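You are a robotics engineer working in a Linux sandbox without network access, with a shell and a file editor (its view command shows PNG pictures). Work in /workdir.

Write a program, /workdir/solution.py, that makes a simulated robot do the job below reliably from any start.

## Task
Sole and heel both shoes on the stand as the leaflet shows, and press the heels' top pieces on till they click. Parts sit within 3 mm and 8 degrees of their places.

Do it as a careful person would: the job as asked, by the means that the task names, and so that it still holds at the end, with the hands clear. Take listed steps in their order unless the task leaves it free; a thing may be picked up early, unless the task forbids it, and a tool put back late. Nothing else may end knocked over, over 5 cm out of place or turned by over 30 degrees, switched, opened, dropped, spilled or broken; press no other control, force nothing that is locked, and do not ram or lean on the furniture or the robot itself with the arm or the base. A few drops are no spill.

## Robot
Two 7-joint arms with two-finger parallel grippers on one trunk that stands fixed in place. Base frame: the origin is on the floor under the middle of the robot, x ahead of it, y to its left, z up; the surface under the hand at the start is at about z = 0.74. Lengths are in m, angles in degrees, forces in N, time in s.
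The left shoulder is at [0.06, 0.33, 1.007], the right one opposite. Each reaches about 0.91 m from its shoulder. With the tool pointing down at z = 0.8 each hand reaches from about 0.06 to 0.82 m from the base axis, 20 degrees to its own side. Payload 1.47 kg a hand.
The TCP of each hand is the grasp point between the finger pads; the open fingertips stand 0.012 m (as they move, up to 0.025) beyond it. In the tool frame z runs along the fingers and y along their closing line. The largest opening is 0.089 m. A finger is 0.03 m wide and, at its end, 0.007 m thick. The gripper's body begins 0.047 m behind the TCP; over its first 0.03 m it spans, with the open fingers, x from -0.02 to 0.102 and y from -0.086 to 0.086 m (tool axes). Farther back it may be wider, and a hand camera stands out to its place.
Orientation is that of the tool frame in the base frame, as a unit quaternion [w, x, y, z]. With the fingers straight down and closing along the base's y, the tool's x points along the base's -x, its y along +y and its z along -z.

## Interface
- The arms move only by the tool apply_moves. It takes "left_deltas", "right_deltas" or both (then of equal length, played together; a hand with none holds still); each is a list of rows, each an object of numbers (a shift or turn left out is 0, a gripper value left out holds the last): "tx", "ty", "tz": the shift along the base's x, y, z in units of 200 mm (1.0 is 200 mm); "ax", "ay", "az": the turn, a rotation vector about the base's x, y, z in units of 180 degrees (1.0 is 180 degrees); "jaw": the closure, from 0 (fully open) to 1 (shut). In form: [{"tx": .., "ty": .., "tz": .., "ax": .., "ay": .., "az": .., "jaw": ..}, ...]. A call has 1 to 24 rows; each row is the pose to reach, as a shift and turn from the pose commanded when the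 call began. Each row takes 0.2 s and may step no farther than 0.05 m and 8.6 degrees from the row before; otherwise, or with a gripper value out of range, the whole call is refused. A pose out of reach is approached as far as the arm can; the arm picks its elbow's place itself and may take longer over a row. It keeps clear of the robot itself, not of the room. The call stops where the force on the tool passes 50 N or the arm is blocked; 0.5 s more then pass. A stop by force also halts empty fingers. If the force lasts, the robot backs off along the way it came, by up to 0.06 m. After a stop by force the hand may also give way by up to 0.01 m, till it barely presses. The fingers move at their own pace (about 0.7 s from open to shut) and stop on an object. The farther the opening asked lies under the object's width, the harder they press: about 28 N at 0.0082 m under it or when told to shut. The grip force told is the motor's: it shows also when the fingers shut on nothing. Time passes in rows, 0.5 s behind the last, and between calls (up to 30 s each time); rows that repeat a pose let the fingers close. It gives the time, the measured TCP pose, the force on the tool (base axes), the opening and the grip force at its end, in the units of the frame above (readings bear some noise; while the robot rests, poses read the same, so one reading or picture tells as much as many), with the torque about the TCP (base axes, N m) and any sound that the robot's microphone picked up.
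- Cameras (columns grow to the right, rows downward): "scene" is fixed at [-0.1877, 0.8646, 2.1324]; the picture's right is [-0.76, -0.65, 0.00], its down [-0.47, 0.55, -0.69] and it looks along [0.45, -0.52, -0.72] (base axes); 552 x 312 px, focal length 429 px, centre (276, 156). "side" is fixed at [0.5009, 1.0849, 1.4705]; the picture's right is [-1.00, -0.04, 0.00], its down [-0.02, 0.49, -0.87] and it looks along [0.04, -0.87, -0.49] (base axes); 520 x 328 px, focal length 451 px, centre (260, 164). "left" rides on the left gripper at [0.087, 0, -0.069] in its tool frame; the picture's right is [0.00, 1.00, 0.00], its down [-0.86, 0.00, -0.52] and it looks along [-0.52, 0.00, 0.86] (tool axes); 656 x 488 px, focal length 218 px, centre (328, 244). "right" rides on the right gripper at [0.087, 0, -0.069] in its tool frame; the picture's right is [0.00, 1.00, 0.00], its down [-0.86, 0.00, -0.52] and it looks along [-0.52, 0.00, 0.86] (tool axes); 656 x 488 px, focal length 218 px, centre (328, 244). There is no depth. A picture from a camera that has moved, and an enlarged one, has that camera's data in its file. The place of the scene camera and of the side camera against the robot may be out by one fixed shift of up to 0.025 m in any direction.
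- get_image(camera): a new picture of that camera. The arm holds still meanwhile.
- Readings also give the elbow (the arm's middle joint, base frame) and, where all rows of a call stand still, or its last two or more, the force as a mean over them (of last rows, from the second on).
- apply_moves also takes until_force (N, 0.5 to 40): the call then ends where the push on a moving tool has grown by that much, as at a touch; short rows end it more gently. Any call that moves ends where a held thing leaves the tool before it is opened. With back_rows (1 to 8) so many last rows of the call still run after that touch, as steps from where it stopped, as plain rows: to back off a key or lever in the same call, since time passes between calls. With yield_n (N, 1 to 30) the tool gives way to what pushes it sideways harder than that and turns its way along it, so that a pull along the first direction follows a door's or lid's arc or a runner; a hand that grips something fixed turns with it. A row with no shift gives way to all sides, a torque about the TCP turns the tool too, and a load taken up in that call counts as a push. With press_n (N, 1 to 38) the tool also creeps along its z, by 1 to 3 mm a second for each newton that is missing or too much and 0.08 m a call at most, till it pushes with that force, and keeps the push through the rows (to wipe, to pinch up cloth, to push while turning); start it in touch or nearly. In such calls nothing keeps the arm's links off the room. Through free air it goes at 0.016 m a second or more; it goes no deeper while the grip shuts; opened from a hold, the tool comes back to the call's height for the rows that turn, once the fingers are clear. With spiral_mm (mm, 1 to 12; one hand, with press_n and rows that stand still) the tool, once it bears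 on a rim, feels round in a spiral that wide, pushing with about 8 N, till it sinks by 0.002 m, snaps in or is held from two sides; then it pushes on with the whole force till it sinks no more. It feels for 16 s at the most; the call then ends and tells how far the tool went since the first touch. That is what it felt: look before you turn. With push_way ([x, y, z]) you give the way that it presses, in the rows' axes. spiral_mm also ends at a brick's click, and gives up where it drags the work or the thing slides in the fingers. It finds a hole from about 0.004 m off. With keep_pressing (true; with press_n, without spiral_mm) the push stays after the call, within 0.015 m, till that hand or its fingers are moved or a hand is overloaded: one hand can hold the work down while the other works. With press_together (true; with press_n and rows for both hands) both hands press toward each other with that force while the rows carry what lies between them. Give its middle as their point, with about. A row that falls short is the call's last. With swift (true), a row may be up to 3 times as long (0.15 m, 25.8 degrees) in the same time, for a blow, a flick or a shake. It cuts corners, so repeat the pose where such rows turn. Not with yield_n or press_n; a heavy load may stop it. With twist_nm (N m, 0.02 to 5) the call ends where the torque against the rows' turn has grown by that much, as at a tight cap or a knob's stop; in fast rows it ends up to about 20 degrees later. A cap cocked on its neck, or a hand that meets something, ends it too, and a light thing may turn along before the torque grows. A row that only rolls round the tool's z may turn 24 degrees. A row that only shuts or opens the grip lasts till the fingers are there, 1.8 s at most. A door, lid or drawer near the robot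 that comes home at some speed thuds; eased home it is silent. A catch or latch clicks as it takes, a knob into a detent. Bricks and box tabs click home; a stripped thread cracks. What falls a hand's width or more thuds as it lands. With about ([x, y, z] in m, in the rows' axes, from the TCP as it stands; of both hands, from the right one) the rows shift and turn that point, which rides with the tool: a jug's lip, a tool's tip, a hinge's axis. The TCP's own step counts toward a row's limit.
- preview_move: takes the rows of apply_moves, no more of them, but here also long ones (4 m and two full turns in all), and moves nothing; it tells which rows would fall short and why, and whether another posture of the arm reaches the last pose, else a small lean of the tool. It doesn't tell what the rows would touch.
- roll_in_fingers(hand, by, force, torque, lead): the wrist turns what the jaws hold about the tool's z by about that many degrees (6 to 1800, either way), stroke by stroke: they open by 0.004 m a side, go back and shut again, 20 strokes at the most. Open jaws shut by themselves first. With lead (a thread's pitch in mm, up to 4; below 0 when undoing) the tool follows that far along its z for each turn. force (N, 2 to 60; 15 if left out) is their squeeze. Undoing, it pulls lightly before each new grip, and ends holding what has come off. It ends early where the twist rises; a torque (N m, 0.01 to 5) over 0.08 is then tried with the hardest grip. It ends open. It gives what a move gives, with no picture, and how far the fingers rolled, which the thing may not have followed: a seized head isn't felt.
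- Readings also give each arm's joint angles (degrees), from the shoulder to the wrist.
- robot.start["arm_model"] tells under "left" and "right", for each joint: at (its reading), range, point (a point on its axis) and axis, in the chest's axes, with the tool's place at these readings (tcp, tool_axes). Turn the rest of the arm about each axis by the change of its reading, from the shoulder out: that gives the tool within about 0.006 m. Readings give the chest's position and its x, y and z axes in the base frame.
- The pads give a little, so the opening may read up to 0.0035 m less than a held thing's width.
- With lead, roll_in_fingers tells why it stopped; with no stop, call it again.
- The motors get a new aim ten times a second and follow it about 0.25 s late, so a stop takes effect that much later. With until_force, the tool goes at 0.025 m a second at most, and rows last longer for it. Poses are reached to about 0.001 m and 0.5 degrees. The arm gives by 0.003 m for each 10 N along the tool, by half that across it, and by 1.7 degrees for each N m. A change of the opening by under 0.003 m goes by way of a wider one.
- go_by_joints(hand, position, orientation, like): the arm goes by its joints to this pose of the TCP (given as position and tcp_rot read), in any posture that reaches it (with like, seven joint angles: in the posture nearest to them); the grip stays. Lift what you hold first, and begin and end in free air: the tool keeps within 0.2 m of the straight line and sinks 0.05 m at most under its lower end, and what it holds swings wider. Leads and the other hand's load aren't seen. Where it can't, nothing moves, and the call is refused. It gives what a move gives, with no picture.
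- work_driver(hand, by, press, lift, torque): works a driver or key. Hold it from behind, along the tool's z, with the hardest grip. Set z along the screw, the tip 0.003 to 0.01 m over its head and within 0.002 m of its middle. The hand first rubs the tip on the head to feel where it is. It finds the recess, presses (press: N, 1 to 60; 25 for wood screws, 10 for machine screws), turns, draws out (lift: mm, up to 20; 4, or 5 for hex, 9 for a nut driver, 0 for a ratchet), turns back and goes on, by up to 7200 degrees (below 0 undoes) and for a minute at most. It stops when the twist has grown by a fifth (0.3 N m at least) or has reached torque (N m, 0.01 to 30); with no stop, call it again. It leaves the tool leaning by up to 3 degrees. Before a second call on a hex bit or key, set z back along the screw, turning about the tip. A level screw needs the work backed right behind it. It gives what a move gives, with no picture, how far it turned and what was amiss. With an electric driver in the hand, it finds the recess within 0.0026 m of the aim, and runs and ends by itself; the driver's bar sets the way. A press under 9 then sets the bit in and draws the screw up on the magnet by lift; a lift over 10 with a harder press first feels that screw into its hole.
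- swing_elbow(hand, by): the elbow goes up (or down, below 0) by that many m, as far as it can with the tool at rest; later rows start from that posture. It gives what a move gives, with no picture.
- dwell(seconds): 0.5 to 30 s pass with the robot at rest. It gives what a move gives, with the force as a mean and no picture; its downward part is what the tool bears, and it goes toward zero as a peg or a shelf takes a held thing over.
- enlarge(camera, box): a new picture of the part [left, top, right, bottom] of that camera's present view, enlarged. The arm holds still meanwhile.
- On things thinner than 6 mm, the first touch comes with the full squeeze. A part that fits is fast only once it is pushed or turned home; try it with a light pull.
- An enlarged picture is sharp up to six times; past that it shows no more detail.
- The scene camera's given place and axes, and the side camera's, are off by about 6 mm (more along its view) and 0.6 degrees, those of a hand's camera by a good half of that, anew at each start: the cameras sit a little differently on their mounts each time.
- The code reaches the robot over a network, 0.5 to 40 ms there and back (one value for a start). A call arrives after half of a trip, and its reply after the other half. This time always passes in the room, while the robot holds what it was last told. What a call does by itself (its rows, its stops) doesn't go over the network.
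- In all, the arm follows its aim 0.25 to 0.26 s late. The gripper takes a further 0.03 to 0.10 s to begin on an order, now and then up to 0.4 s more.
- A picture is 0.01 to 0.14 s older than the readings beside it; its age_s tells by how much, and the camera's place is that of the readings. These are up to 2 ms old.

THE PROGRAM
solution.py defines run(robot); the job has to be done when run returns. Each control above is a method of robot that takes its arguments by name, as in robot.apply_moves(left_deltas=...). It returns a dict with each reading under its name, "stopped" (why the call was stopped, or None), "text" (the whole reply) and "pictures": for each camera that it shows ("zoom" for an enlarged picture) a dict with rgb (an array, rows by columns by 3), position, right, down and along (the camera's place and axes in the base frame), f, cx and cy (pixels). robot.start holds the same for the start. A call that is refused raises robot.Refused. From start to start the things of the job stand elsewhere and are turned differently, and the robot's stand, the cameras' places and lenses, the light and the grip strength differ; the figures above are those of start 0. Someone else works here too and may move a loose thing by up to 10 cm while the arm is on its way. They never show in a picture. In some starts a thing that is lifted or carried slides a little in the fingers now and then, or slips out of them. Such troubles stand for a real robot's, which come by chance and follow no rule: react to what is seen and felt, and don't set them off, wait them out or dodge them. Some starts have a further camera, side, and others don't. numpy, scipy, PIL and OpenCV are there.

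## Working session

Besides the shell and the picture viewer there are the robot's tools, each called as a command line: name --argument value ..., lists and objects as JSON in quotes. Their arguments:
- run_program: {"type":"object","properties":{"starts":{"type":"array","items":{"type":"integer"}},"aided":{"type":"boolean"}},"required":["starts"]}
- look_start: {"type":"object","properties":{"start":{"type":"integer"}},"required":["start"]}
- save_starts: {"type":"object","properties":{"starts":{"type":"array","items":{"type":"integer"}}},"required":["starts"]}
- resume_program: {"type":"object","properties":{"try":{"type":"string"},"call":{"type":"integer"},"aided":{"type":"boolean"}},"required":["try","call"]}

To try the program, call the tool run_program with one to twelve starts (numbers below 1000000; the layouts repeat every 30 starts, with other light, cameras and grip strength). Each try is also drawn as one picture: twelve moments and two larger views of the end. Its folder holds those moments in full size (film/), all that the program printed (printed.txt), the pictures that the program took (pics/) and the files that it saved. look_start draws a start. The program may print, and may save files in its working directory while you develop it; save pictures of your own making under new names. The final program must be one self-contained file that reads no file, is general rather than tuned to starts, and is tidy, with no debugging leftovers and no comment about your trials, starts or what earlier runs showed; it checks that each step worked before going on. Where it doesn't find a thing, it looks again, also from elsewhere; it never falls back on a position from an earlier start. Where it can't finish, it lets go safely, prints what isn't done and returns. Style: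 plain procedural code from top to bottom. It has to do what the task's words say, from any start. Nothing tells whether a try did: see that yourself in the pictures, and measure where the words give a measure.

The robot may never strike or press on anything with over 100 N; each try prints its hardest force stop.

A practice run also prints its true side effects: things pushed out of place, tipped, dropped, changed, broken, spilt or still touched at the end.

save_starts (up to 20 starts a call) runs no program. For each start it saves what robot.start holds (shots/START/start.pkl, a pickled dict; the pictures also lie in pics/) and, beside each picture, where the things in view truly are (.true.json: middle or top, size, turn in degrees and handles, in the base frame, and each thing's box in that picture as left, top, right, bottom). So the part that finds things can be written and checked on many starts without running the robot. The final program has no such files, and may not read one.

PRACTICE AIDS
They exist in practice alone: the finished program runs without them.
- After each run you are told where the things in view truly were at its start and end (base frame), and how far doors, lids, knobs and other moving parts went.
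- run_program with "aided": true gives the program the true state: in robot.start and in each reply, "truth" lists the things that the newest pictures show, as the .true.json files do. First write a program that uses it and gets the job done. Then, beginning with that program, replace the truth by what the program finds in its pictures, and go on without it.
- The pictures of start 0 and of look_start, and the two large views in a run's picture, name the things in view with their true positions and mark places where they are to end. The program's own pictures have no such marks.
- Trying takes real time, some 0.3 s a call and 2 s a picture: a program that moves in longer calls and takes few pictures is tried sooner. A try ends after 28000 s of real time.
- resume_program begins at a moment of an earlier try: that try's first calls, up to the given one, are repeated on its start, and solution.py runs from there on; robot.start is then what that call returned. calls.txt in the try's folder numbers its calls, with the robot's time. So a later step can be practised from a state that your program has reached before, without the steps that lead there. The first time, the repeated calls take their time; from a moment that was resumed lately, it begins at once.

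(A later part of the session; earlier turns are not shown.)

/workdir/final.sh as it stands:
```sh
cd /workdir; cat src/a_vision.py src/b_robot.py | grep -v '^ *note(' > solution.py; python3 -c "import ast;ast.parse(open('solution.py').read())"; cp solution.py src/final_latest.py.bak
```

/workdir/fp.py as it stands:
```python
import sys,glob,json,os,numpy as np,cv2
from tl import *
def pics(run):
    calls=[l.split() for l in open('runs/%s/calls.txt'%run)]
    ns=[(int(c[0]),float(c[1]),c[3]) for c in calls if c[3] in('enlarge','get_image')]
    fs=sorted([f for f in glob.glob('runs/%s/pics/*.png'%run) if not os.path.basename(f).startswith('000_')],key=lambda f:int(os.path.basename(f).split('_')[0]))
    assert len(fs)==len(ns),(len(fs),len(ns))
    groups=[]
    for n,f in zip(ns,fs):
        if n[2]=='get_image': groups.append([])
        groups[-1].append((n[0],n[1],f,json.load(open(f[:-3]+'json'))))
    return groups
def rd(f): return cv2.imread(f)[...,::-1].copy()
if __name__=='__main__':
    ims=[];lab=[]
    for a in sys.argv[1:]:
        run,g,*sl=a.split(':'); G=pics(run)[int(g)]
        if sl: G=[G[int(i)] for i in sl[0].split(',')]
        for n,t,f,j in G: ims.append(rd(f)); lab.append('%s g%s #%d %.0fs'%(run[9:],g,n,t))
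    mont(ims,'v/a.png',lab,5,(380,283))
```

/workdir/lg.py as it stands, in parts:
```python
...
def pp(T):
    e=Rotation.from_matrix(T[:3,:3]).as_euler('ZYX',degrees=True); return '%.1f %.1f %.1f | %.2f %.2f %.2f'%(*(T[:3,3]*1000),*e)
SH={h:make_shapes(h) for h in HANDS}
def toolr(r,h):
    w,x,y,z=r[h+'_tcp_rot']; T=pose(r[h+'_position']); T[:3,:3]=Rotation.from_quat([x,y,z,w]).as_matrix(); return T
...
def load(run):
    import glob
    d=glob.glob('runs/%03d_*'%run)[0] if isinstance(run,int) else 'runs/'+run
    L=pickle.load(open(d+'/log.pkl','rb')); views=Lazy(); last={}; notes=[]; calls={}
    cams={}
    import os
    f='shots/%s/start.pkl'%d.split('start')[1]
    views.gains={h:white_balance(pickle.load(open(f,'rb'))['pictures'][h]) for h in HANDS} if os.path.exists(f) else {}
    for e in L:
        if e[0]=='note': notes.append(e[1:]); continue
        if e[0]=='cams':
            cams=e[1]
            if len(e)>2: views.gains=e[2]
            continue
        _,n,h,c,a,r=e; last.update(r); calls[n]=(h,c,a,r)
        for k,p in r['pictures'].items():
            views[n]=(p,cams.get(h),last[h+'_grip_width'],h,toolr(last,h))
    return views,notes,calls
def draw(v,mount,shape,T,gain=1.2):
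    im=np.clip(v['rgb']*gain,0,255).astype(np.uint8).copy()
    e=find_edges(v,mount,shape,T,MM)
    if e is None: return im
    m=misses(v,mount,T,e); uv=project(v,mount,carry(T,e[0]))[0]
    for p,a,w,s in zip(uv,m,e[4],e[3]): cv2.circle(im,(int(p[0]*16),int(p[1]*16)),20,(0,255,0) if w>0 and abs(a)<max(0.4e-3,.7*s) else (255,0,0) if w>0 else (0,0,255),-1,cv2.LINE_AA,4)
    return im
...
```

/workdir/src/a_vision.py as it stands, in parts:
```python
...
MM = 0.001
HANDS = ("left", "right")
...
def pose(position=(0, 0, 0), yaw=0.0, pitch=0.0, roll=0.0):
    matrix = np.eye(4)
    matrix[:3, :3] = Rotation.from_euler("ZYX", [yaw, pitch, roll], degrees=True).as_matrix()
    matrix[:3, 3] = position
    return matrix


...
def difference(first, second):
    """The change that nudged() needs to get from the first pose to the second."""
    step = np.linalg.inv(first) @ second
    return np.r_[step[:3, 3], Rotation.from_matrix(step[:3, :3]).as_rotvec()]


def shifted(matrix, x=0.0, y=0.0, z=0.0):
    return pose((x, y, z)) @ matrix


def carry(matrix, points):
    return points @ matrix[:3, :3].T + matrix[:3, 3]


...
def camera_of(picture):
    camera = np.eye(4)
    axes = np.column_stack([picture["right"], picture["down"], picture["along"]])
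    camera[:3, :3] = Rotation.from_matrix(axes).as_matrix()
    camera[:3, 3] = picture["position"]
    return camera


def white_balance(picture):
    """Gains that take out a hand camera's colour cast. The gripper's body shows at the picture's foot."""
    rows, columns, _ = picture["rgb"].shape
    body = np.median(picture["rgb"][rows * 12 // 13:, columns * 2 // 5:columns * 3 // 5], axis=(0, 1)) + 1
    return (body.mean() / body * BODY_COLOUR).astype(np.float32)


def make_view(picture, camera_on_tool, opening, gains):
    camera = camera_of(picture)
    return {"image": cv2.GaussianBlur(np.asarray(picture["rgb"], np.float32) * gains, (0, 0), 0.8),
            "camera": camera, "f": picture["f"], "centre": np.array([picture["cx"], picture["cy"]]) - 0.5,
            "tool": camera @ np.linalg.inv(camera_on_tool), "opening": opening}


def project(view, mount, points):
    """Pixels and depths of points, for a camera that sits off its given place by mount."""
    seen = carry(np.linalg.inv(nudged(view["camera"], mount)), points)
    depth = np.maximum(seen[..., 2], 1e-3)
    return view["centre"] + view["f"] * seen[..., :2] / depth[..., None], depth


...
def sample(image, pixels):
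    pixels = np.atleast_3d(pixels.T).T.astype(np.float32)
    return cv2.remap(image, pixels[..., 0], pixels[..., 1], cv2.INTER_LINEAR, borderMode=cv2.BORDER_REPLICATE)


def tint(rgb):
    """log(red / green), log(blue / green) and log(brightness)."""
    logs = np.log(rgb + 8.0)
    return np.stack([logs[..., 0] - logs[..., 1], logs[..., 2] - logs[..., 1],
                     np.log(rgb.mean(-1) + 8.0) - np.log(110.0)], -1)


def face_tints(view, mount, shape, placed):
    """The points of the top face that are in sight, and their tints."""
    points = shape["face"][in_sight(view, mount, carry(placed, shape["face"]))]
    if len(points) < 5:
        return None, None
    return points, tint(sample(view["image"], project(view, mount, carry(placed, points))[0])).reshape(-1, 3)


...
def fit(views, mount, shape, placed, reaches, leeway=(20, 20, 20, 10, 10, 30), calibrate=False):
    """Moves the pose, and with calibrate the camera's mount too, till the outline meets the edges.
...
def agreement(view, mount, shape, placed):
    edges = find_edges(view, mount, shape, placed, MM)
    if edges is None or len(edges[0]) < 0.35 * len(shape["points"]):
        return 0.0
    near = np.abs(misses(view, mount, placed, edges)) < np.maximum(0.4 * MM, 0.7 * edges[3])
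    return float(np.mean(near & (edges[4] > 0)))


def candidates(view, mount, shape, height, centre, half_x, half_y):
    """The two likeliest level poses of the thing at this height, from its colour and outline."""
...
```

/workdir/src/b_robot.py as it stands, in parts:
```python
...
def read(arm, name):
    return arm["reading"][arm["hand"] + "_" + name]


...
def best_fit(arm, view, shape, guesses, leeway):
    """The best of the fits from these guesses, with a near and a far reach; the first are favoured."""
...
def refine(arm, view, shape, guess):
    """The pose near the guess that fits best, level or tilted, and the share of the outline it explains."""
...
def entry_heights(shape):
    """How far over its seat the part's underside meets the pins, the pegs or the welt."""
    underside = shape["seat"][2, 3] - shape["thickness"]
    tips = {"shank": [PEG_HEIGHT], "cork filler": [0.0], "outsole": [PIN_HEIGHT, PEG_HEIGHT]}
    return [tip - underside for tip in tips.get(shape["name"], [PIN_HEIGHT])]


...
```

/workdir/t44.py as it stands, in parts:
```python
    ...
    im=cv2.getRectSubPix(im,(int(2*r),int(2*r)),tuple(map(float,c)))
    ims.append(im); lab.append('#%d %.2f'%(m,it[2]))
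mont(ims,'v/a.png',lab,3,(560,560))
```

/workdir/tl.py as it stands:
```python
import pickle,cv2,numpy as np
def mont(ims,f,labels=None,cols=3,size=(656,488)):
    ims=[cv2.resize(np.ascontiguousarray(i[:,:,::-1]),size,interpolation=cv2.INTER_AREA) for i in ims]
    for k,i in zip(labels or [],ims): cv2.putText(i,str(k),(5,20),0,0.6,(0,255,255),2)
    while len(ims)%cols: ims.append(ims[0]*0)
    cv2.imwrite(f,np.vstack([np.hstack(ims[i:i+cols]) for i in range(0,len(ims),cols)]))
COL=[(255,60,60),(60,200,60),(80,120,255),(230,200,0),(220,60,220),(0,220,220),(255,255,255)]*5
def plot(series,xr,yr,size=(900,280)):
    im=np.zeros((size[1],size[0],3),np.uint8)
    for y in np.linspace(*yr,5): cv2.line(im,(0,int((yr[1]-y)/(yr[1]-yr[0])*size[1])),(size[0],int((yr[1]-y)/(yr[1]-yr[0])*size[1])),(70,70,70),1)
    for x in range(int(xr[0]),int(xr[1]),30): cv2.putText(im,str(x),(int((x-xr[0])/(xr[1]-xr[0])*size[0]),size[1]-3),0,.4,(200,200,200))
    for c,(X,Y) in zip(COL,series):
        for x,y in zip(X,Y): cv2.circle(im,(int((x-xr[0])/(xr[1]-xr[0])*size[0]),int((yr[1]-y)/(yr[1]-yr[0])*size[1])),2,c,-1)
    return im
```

View /workdir/v/b.png

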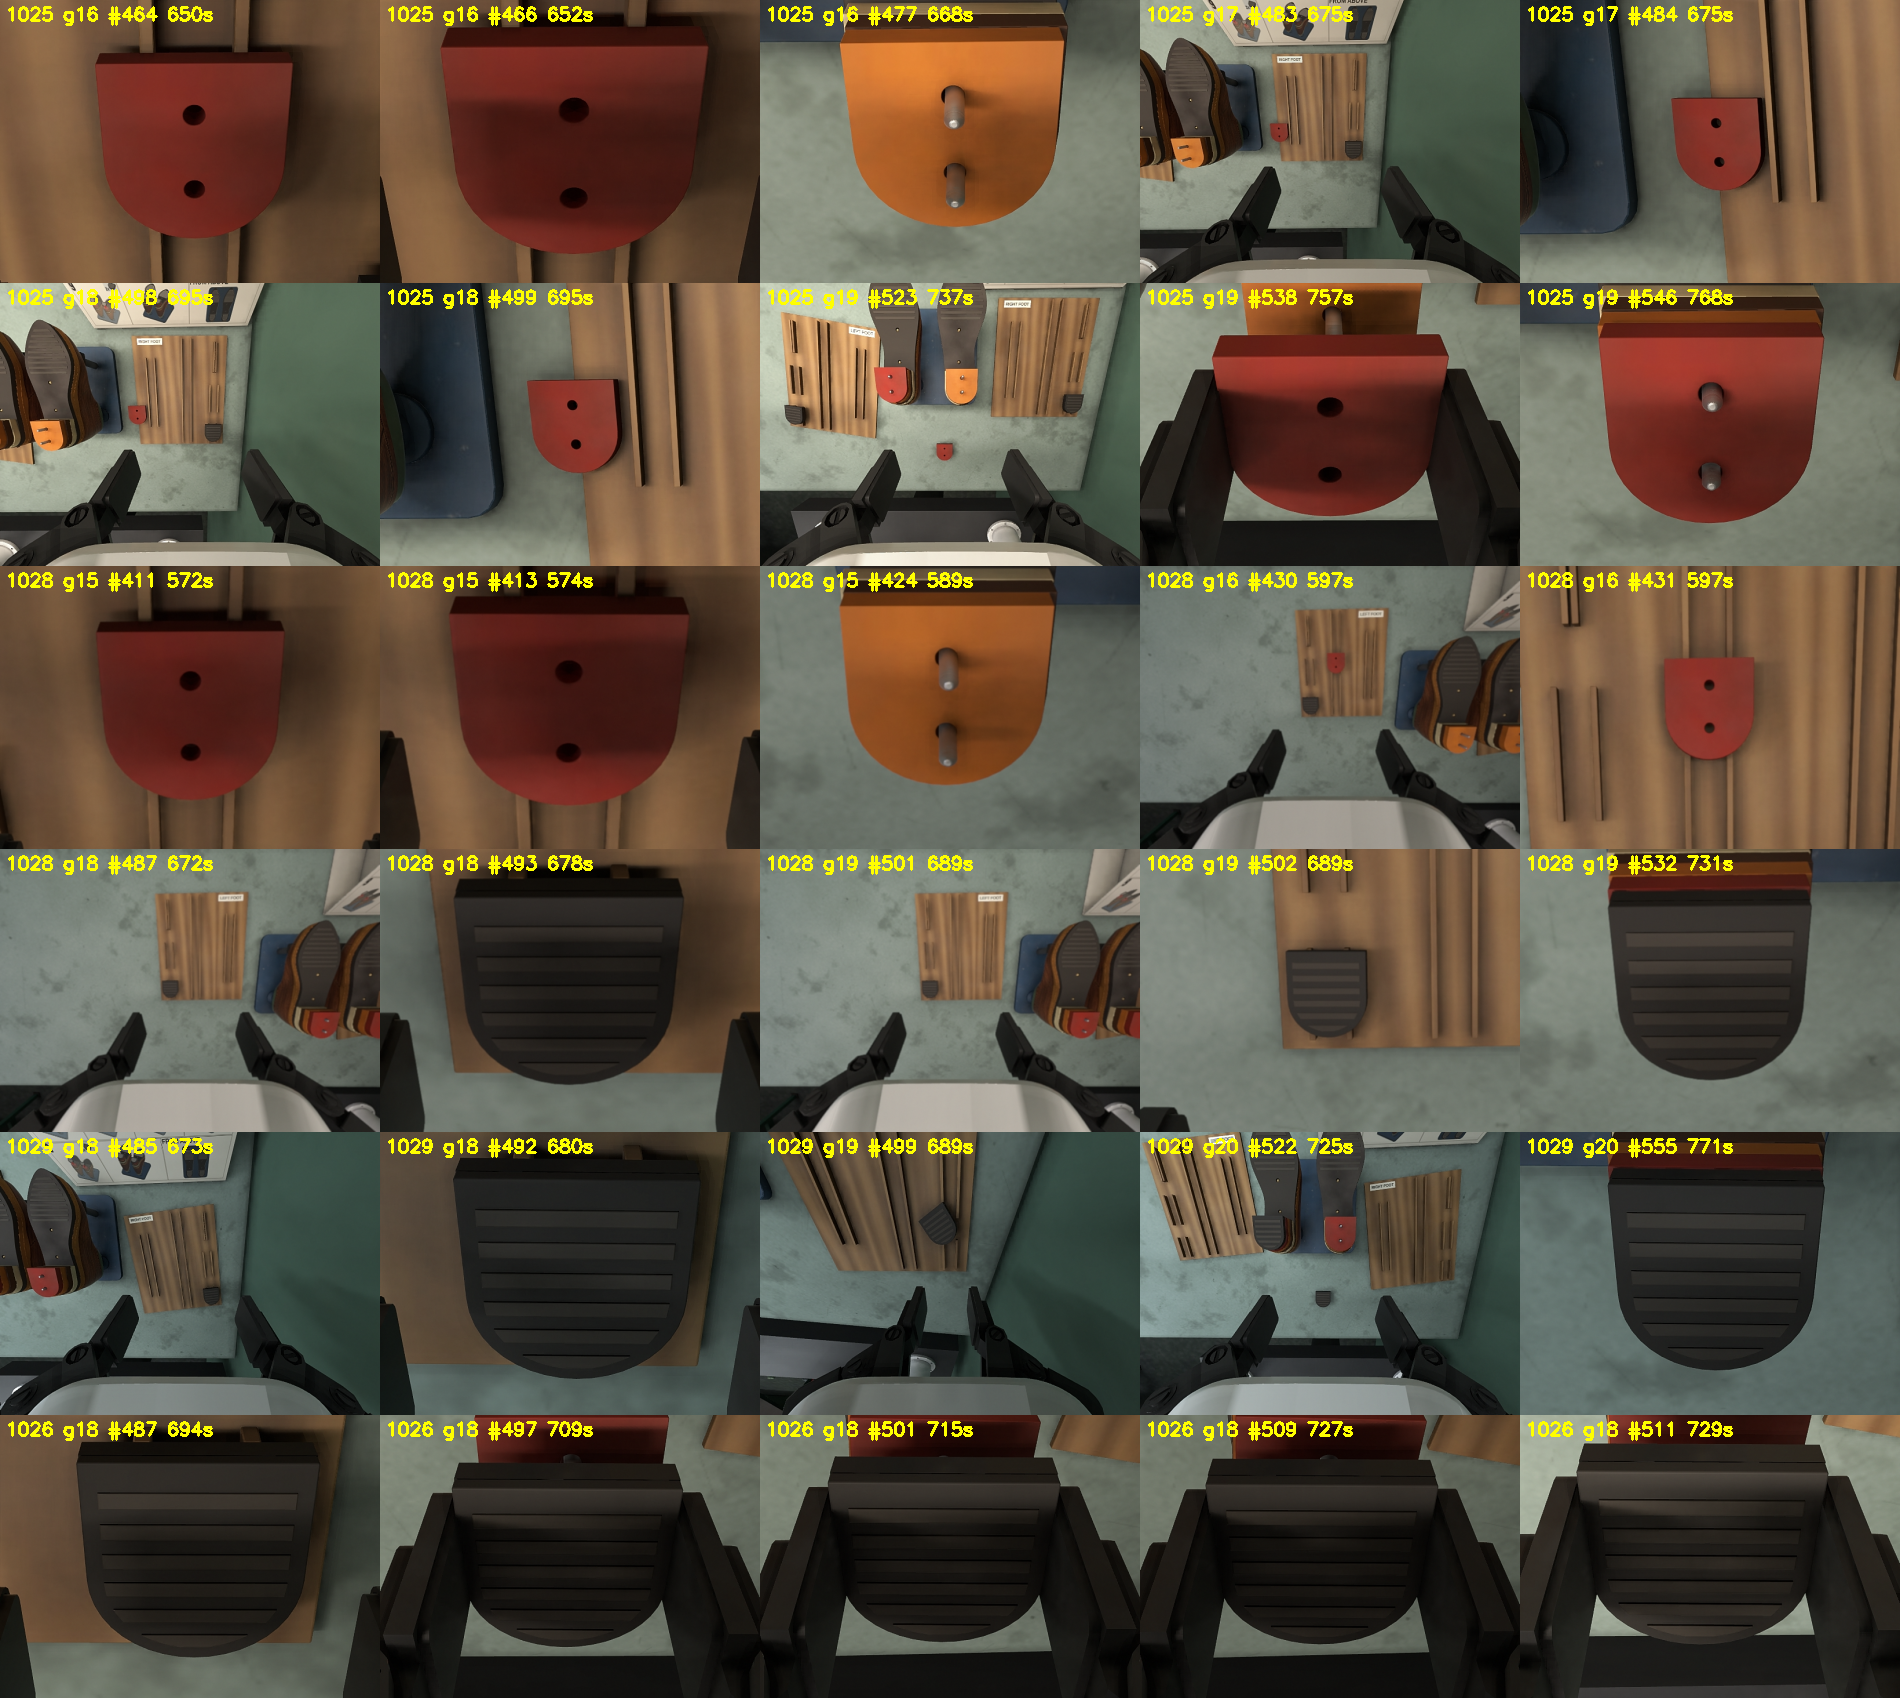

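save_starts --starts '[1026,1025,1021,1022]'

```text
shots/1026: start.pkl, pics/000_scene.true.json, pics/000_right.true.json, pics/000_left.true.json, pics/000_side.true.json
shots/1025: start.pkl, pics/000_scene.true.json, pics/000_right.true.json, pics/000_left.true.json, pics/000_side.true.json
shots/1021: start.pkl, pics/000_scene.true.json, pics/000_right.true.json, pics/000_left.true.json, pics/000_side.true.json
shots/1022: start.pkl, pics/000_scene.true.json, pics/000_right.true.json, pics/000_left.true.json, pics/000_side.true.json
```

```bash
cd /workdir; cat > t50.py <<'E'
import sys
from lg import *
from fp import pics, rd
exec(open('src/b_robot.py').read())
def note(*a): pass
def setup(run,h,shoe):
    st=pickle.load(open('shots/%s/start.pkl'%run.split('start')[1],'rb'))
    cam=np.linalg.inv(toolr(st,h))@camera_of(st['pictures'][h]); gains=white_balance(st['pictures'][h])
    G=pics(run)
    def view(e,w):
        p=dict(e[3]); p['rgb']=rd(e[2]); v=make_view(p,cam,w,gains); v['rgb']=p['rgb']; return v
    vs=[view(e,0.089) for e in G[HANDS.index(h)][-6:]]
    P,m,s=fit(vs,np.zeros(6),SH[h]['shoe'],pose(shoe),(8,8,5,3,2,1,1,.7),(20,20,0.01,.03,.03,30),calibrate=True)
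    print('shoe',pp(P),np.round(m[:3]*1e3,2),np.round(np.degrees(m[3:]),2),np.round(s,2))
    return G,view,P,m
if __name__=='__main__':
    run,h,g,part=sys.argv[1],sys.argv[2],int(sys.argv[3]),sys.argv[4]
    G,view,P,m=setup(run,h,eval(sys.argv[5])); arm={'mount':m}; shape=SH[h][part]; seat=P@shape['seat']
    w=shape['grips'][0][1]; ims=[];lab=[]
    for e in G[g][4:]+G[g+1][4:5]:
        v=view(e,w)
        nominal=shifted(seat,z=entry_heights(shape)[0]+0.015)
        res=[]
        for x in (-0.004,0,0.004):
          for z in (-0.003,0,0.003):
            for pitch in (-6,0,6):
                p,s=best_fit(arm,v,shape,[nominal@pose((x,0,z),pitch=pitch)],(10,5,8,5,10,8)); res.append((s,p))
        s,p=max(res,key=lambda r:r[0])
        print(e[0],e[1],'tool',pp(v['tool']),' rel seat',pp(np.linalg.inv(seat)@p),' held',pp(np.linalg.inv(v['tool'])@p),round(s,2))
        ims.append(draw(v,m,shape,p,2.2)); lab.append('#%d %.2f'%(e[0],s))
    mont(ims,'v/a.png',lab,3,(620,461))
E
python3 t50.py 036_start1026 right 18 "top piece" "(0.59,-0.145,0.871)"; sed -n '488,515p' runs/036_start1026/calls.txt | tr '\n' ';'
```

```text
shoe 590.2 -143.7 871.0 | -0.00 -0.01 0.00 [-2.58 -2.14  0.5 ] [ 0.1  -0.    0.16] [0.76 0.7  0.98 0.73 0.67 0.61]
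497 709.4 tool 593.7 -140.8 958.3 | 0.13 -0.17 179.96  rel seat 5.7 2.6 21.7 | -0.14 5.29 -0.57  held 4.1 0.2 11.6 | 0.28 -5.44 179.47 0.91
501 715.4 tool 596.8 -139.9 958.7 | 3.62 -0.26 176.52  rel seat -11.2 0.2 14.8 | 2.08 -7.39 -2.41  held -16.1 1.4 18.9 | 1.97 7.04 -178.91 0.92
505 721.4 tool 594.5 -140.1 959.6 | 4.15 -0.23 176.01  rel seat 6.6 2.9 23.0 | 3.43 5.19 -4.39  held 4.2 0.2 11.6 | 0.34 -5.44 179.62 0.91
509 727.2 tool 595.7 -137.7 958.8 | 4.16 -0.24 176.01  rel seat -13.3 1.0 14.1 | 1.35 -7.03 -1.57  held -17.2 2.3 19.8 | 3.28 6.59 -177.57 0.86
511 729.0 tool 601.8 -138.5 960.8 | 3.60 2.27 177.45  rel seat -7.2 1.8 17.6 | 1.92 -4.79 -1.46  held -16.3 1.4 19.0 | 2.01 6.99 -178.82 0.91
538 771.6 tool 592.3 -142.0 959.4 | -0.07 -0.17 -179.87  rel seat 0.1 1.4 21.1 | -0.06 -0.05 0.27  held -0.0 0.3 13.4 | -0.01 -0.11 -179.87 1.0
488 696.0 s apply_moves;489 697.9 s apply_moves;490 699.5 s apply_moves;491 700.8 s apply_moves;492 702.1 s apply_moves;493 703.7 s apply_moves;494 705.8 s apply_moves;495 707.9 s apply_moves;496 709.4 s apply_moves;497 709.4 s enlarge;498 711.2 s apply_moves;499 713.9 s apply_moves;500 715.4 s apply_moves;501 715.4 s enlarge;502 717.2 s apply_moves;503 719.9 s apply_moves;504 721.4 s apply_moves;505 721.4 s enlarge;506 723.2 s apply_moves;507 725.7 s apply_moves;508 727.2 s apply_moves;509 727.2 s enlarge;510 729.0 s apply_moves;511 729.0 s enlarge;512 731.0 s apply_moves;513 733.8 s apply_moves;514 734.9 s apply_moves;515 736.1 s go_by_joints;
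```

View /workdir/v/a.png

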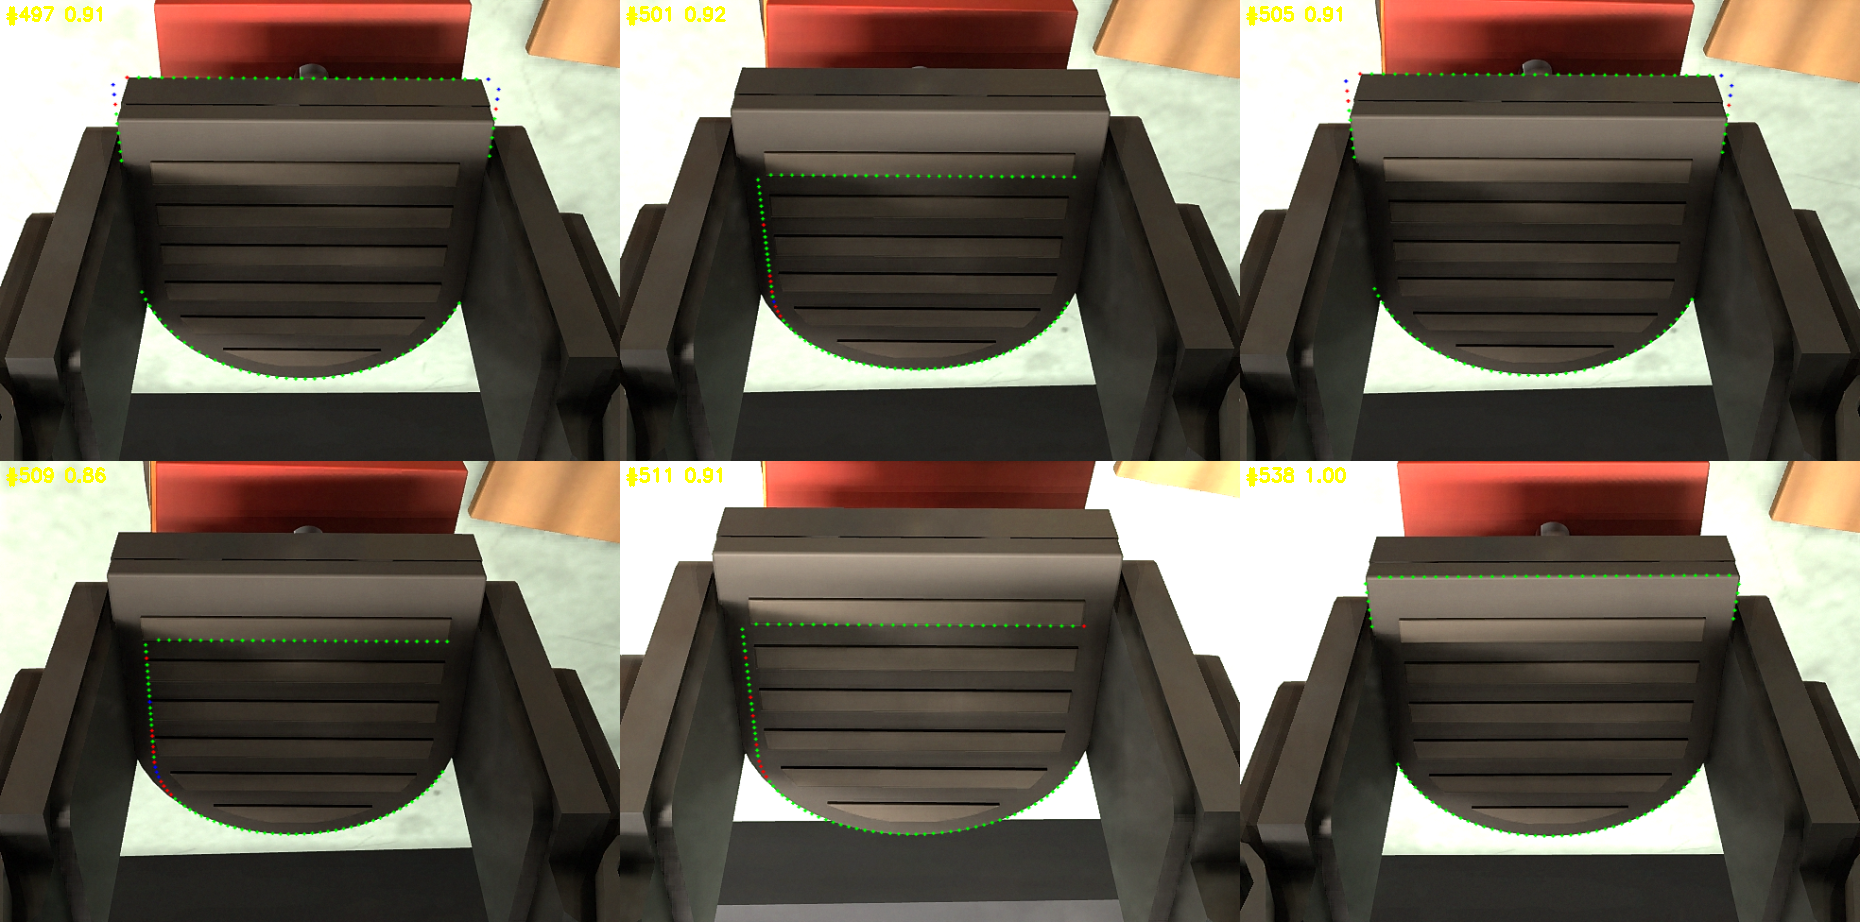

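```bash
cd /workdir; cat > t51.py <<'E'
from t50 import *
h='right'
G,view,P,m=setup('036_start1026',h,(0.59,-0.145,0.871)); arm={'mount':m}; shape=SH[h]['top piece']; w=shape['grips'][0][1]
held=pose((0,0.0003,0.0134),0,0,180)
for e in G[18][4:]+G[19][4:5]:
    v=view(e,w); T=v['tool']@held
    face,t=face_tints(v,m,shape,T)
    print(e[0],'agree',round(agreement(v,m,shape,T),2),'median',np.round(np.median(t,0),2),'face xmax',face[:,0].max(), 'f',v['f'])
    xs=np.arange(16,32,1.0)*MM
    print('   ',np.round(tint(sample(v['image'],project(v,m,carry(T,np.c_[xs,0*xs,0*xs]))[0])).reshape(-1,3)[:,2],2))
    for x in (0,-0.002,-0.004,0.003):
        for reaches in ((2, 2, 1.5, 1, 1, 0.7), (5, 4, 3, 2, 1.5, 1, 0.7)):
            p,_,(s,)=fit([v],m,shape,v['tool']@pose((x,0,0))@held,reaches,(8,5,4,3,3,8))
            if e[0] in (497,538): print('     ',x,reaches[0],pp(np.linalg.inv(T)@p),round(s,2))
E
python3 t51.py
```

```text
shoe 590.2 -143.7 871.0 | -0.00 -0.01 0.00 [-2.58 -2.14  0.5 ] [ 0.1  -0.    0.16] [0.76 0.7  0.98 0.73 0.67 0.61]
497 agree 0.41 median [ 0.08 -0.14 -1.31] face xmax 0.021 f 831.3
    [-0.95 -0.84 -0.75 -0.71 -0.67 -0.63 -0.56 -1.09 -1.15 -1.42 -1.11 -1.12
 -1.19 -1.2  -1.14 -0.97]
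      0 2 -2.1 0.1 0.2 | -0.08 -0.14 -0.48 1.0
      0 5 -2.1 0.1 0.2 | -0.08 -0.14 -0.48 1.0
      -0.002 2 -2.1 0.1 0.2 | -0.08 -0.14 -0.48 1.0
      -0.002 5 -2.1 0.1 0.2 | -0.08 -0.14 -0.48 1.0
      -0.004 2 -2.1 0.1 0.2 | -0.08 -0.14 -0.48 1.0
      -0.004 5 -2.1 0.1 0.2 | -0.07 -0.14 -0.48 1.0
      0.003 2 4.6 0.2 0.0 | -0.96 -0.27 0.44 0.67
      0.003 5 4.6 0.1 0.0 | -0.94 -0.26 0.42 0.66
501 agree 0.37 median [ 0.08 -0.14 -1.3 ] face xmax 0.021 f 836.5
    [-0.87 -0.78 -0.72 -0.65 -0.62 -0.6  -0.54 -1.06 -1.1  -1.34 -1.06 -1.08
 -1.14 -1.16 -1.77 -1.88]
505 agree 0.43 median [ 0.08 -0.14 -1.31] face xmax 0.021 f 831.3
    [-0.82 -0.74 -0.68 -0.63 -0.61 -0.58 -0.56 -1.05 -1.07 -1.31 -1.05 -1.07
 -1.12 -1.13 -1.11 -1.34]
509 agree 0.42 median [ 0.08 -0.13 -1.4 ] face xmax 0.021 f 836.5
    [-0.92 -0.83 -0.77 -0.72 -0.69 -0.67 -0.65 -1.13 -1.16 -1.36 -1.12 -1.16
 -1.22 -1.22 -0.88 -1.94]
511 agree 0.42 median [ 0.08 -0.13 -0.96] face xmax 0.021 f 905.3
    [-0.75 -0.69 -0.62 -0.52 -0.45 -0.4  -0.33 -0.82 -0.9  -1.09 -0.84 -0.87
 -0.92 -0.94 -1.38 -1.41]
538 agree 1.0 median [ 0.08 -0.13 -1.22] face xmax 0.021 f 818.5
    [-0.62 -0.56 -0.75 -0.62 -0.59 -0.55 -0.52 -0.52 -0.5  -0.69 -1.07 -1.07
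 -1.04 -1.04 -1.1  -1.12]
      0 2 -0.0 0.0 0.0 | 0.01 0.11 0.12 1.0
      0 5 -0.0 0.0 0.0 | 0.01 0.11 0.12 1.0
      -0.002 2 -0.0 0.0 0.0 | 0.01 0.11 0.12 1.0
      -0.002 5 -0.0 0.0 0.0 | 0.01 0.11 0.12 1.0
      -0.004 2 -4.2 0.1 -1.3 | -0.02 -2.85 -0.13 0.95
      -0.004 5 -0.0 0.0 0.0 | 0.01 0.11 0.12 1.0
      0.003 2 -0.1 -0.5 -0.8 | 2.38 -1.68 -2.76 0.74
      0.003 5 -0.0 0.0 0.0 | 0.01 0.11 0.13 1.0
```

```bash
cd /workdir; cat > t52.py <<'E'
from t50 import *
h='right'
G,view,P,m=setup('036_start1026',h,(0.59,-0.145,0.871)); arm={'mount':m}; shape=SH[h]['top piece']; w=shape['grips'][0][1]
ims=[];lab=[]
T=pose((0.493-0.0030,-0.48+.0005,0.763),-10)
for e,o in zip(G[18][1:4],(0.089,0.062,0.062)):
    v=view(e,o)
    if e is G[18][1]:
        T=candidates(v,m,shape,T[2,3],T[:2,3],0.02,0.02)[0]
    T,s=refine(arm,v,shape,T); print(e[0],pp(T),s, 'tool',pp(v['tool'])); ims.append(draw(v,m,shape,T,2.2)); lab.append('%d %.2f'%(e[0],s))
mont(ims,'v/a.png',lab,3,(620,461))
v=view(G[18][4],w); true=pose((-0.0021,0.0002,0.0132),0,0,180)
for dx in (0,1,2,3):
  for dy in (-1,0,1):
    out=[]
    for dz in (-2,-1,0,1):
        held=pose((dx*MM,dy*MM,dz*MM))@true; tool=v['tool']
        near = [tool @ pose((x, 0, 0)) @ held for x in (0, -0.002, -0.004, 0.003)]
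        p,s = best_fit(arm, v, shape, near, (8, 5, 4, 3, 3, 8))
        out.append('%s %.2f'%(np.round(difference(tool@true,p)*np.repeat([1e3,57.3],3)).astype(int),s))
    print(dx,dy,out)
E
python3 t52.py
```

```text
shoe 590.2 -143.7 871.0 | -0.00 -0.01 0.00 [-2.58 -2.14  0.5 ] [ 0.1  -0.    0.16] [0.76 0.7  0.98 0.73 0.67 0.61]
482 495.3 -479.1 762.4 | -8.98 -0.78 -4.98 0.8790322580645161 tool 601.4 -411.7 1050.4 | -0.02 -20.07 -179.91
485 495.5 -479.6 762.7 | -9.63 -0.00 -0.00 1.0 tool 495.0 -476.8 854.7 | -9.01 0.09 -179.82
487 495.6 -479.5 762.9 | -9.55 -0.00 -0.00 1.0 tool 495.1 -477.2 808.1 | -9.53 -0.00 -179.82
0 -1 ['[0 0 0 0 0 0] 1.00', '[0 0 0 0 0 0] 1.00', '[0 0 0 0 0 0] 1.00', '[0 0 0 0 0 0] 1.00']
0 0 ['[0 0 0 0 0 0] 1.00', '[0 0 0 0 0 0] 1.00', '[0 0 0 0 0 0] 1.00', '[0 0 0 0 0 0] 1.00']
0 1 ['[0 0 0 0 0 0] 1.00', '[0 0 0 0 0 0] 1.00', '[0 0 0 0 0 0] 1.00', '[0 0 0 0 0 0] 1.00']
1 -1 ['[0 0 0 0 0 0] 1.00', '[0 0 0 0 0 0] 1.00', '[0 0 0 0 0 0] 1.00', '[0 0 0 0 0 0] 1.00']
1 0 ['[0 0 0 0 0 0] 1.00', '[0 0 0 0 0 0] 1.00', '[0 0 0 0 0 0] 1.00', '[0 0 0 0 0 0] 1.00']
1 1 ['[0 0 0 0 0 0] 1.00', '[0 0 0 0 0 0] 1.00', '[0 0 0 0 0 0] 1.00', '[0 0 0 0 0 0] 1.00']
2 -1 ['[0 0 0 0 0 0] 1.00', '[0 0 0 0 0 0] 1.00', '[0 0 0 0 0 0] 1.00', '[0 0 0 0 0 0] 1.00']
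2 0 ['[0 0 0 0 0 0] 1.00', '[0 0 0 0 0 0] 1.00', '[0 0 0 0 0 0] 1.00', '[0 0 0 0 0 0] 1.00']
2 1 ['[0 0 0 0 0 0] 1.00', '[0 0 0 0 0 0] 1.00', '[0 0 0 0 0 0] 1.00', '[0 0 0 0 0 0] 1.00']
3 -1 ['[0 0 0 0 0 0] 1.00', '[0 0 0 0 0 0] 1.00', '[0 0 0 0 0 0] 1.00', '[0 0 0 0 0 0] 1.00']
3 0 ['[0 0 0 0 0 0] 1.00', '[0 0 0 0 0 0] 1.00', '[0 0 0 0 0 0] 1.00', '[0 0 0 0 0 0] 1.00']
3 1 ['[0 0 0 0 0 0] 1.00', '[0 0 0 0 0 0] 1.00', '[0 0 0 0 0 0] 1.00', '[0 0 0 0 0 0] 1.00']
```

View /workdir/v/a.png

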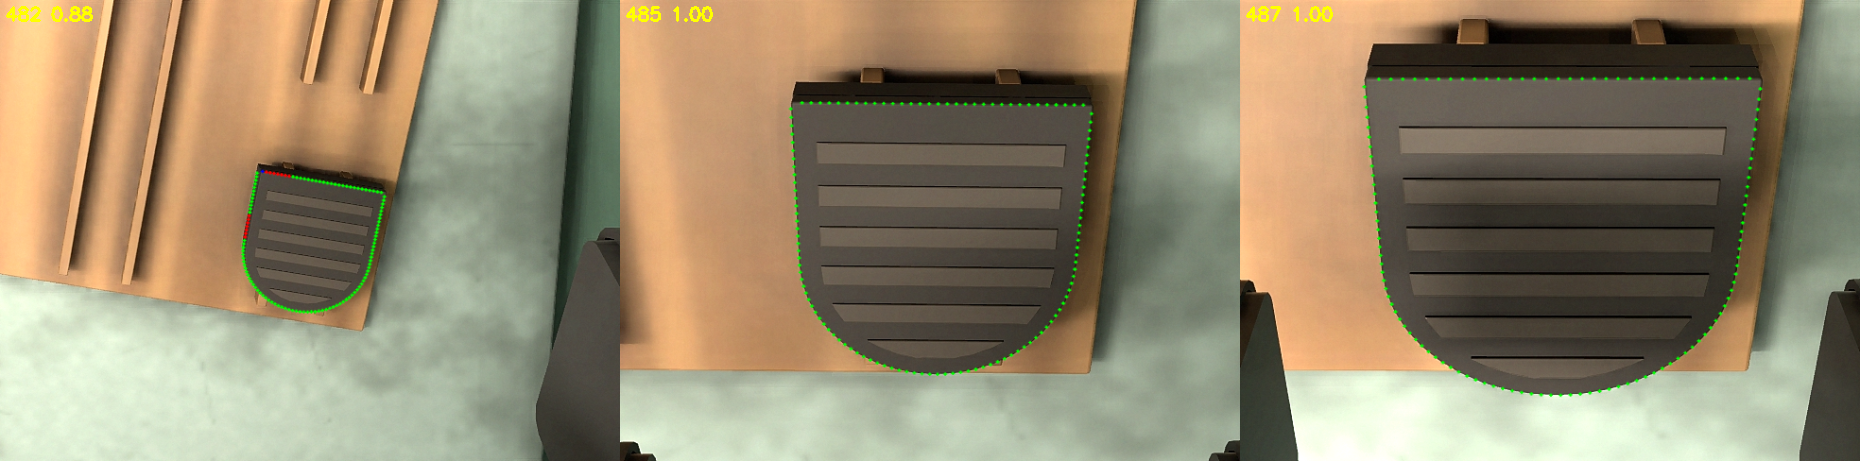

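```bash
cd /workdir; cat > t53.py <<'E'
from t50 import *
h='right'
G,view,P,m=setup('036_start1026',h,(0.59,-0.145,0.871)); arm={'mount':m}; shape=SH[h]['top piece']
over=shifted(P@shape['seat'],z=entry_heights(shape)[0]+0.015)
ims=[];lab=[]
for e in G[18][4:]:
  for w in (0.0495,0.05,0.0505,0.051,0.0515):
    v=view(e,w); tool=v['tool']; held=np.linalg.inv(tool)@over
    near = [tool @ pose((x, 0, 0)) @ held for x in (0, -0.002, -0.004, 0.003)]
    p,s = best_fit(arm, v, shape, near, (8, 5, 4, 3, 3, 8))
    print(e[0],w,'guess',pp(held),'->',pp(np.linalg.inv(tool)@p),round(s,2))
    if w==0.05: ims.append(draw(v,m,shape,p,2.2)); lab.append('%d %.2f'%(e[0],s))
mont(ims,'v/a.png',lab,3,(620,461))
E
python3 t53.py
```

```text
shoe 590.2 -143.7 871.0 | -0.00 -0.01 0.00 [-2.58 -2.14  0.5 ] [ 0.1  -0.    0.16] [0.76 0.7  0.98 0.73 0.67 0.61]
497 0.0495 guess -1.5 2.8 13.3 | 0.14 -0.16 -179.96 -> -3.3 2.9 14.3 | 3.69 -0.68 -176.20 0.84
497 0.05 guess -1.5 2.8 13.3 | 0.14 -0.16 -179.96 -> -3.3 2.9 14.3 | 3.66 -0.70 -176.23 0.84
497 0.0505 guess -1.5 2.8 13.3 | 0.14 -0.16 -179.96 -> -3.3 2.9 14.3 | 3.66 -0.70 -176.23 0.83
497 0.051 guess -1.5 2.8 13.3 | 0.14 -0.16 -179.96 -> -3.3 2.9 14.3 | 3.67 -0.68 -176.22 0.84
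497 0.0515 guess -1.5 2.8 13.3 | 0.14 -0.16 -179.96 -> -3.4 2.8 14.4 | 3.68 -0.74 -176.23 0.84
501 0.0495 guess -4.9 2.6 13.9 | 3.60 -0.46 -176.55 -> -2.9 3.0 13.9 | 3.99 -0.43 -175.84 0.8
501 0.05 guess -4.9 2.6 13.9 | 3.60 -0.46 -176.55 -> -3.1 3.0 14.1 | 3.94 -0.56 -175.90 0.8
501 0.0505 guess -4.9 2.6 13.9 | 3.60 -0.46 -176.55 -> -3.1 3.0 14.1 | 3.93 -0.56 -175.90 0.8
501 0.051 guess -4.9 2.6 13.9 | 3.60 -0.46 -176.55 -> -3.1 3.0 14.1 | 3.94 -0.56 -175.90 0.8
501 0.0515 guess -4.9 2.6 13.9 | 3.60 -0.46 -176.55 -> -3.2 2.9 14.2 | 3.95 -0.60 -175.93 0.8
505 0.0495 guess -2.6 2.4 14.8 | 4.12 -0.51 -176.03 -> -3.2 3.0 14.2 | 3.94 -0.60 -175.94 0.82
505 0.05 guess -2.6 2.4 14.8 | 4.12 -0.51 -176.03 -> -3.2 3.0 14.2 | 3.94 -0.60 -175.93 0.82
505 0.0505 guess -2.6 2.4 14.8 | 4.12 -0.51 -176.03 -> -3.2 2.9 14.2 | 3.94 -0.60 -175.94 0.82
505 0.051 guess -2.6 2.4 14.8 | 4.12 -0.51 -176.03 -> -3.2 2.9 14.2 | 3.94 -0.60 -175.94 0.82
505 0.0515 guess -2.6 2.4 14.8 | 4.12 -0.51 -176.03 -> -3.3 3.0 14.3 | 3.92 -0.68 -175.94 0.81
509 0.0495 guess -4.0 4.7 14.1 | 4.14 -0.52 -176.03 -> -8.9 2.5 16.4 | 3.74 2.54 -177.13 0.8
509 0.05 guess -4.0 4.7 14.1 | 4.14 -0.52 -176.03 -> -9.1 2.4 16.5 | 3.83 2.49 -177.23 0.81
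509 0.0505 guess -4.0 4.7 14.1 | 4.14 -0.52 -176.03 -> -9.1 2.4 16.6 | 3.71 2.45 -177.20 0.81
509 0.051 guess -4.0 4.7 14.1 | 4.14 -0.52 -176.03 -> -9.1 2.4 16.6 | 3.72 2.45 -177.22 0.81
509 0.0515 guess -4.0 4.7 14.1 | 4.14 -0.52 -176.03 -> -9.4 2.4 16.8 | 3.65 2.35 -177.32 0.8
511 0.0495 guess -9.3 3.8 16.4 | 3.71 2.11 -177.31 -> -7.5 2.0 15.6 | 5.19 2.25 -178.01 0.87
511 0.05 guess -9.3 3.8 16.4 | 3.71 2.11 -177.31 -> -7.5 2.0 15.5 | 5.22 2.28 -177.96 0.88
511 0.0505 guess -9.3 3.8 16.4 | 3.71 2.11 -177.31 -> -7.5 2.0 15.6 | 5.12 2.16 -178.00 0.87
511 0.051 guess -9.3 3.8 16.4 | 3.71 2.11 -177.31 -> -7.7 2.0 15.7 | 5.05 2.19 -177.94 0.86
511 0.0515 guess -9.3 3.8 16.4 | 3.71 2.11 -177.31 -> -7.7 2.0 15.7 | 4.93 2.22 -177.87 0.89
```

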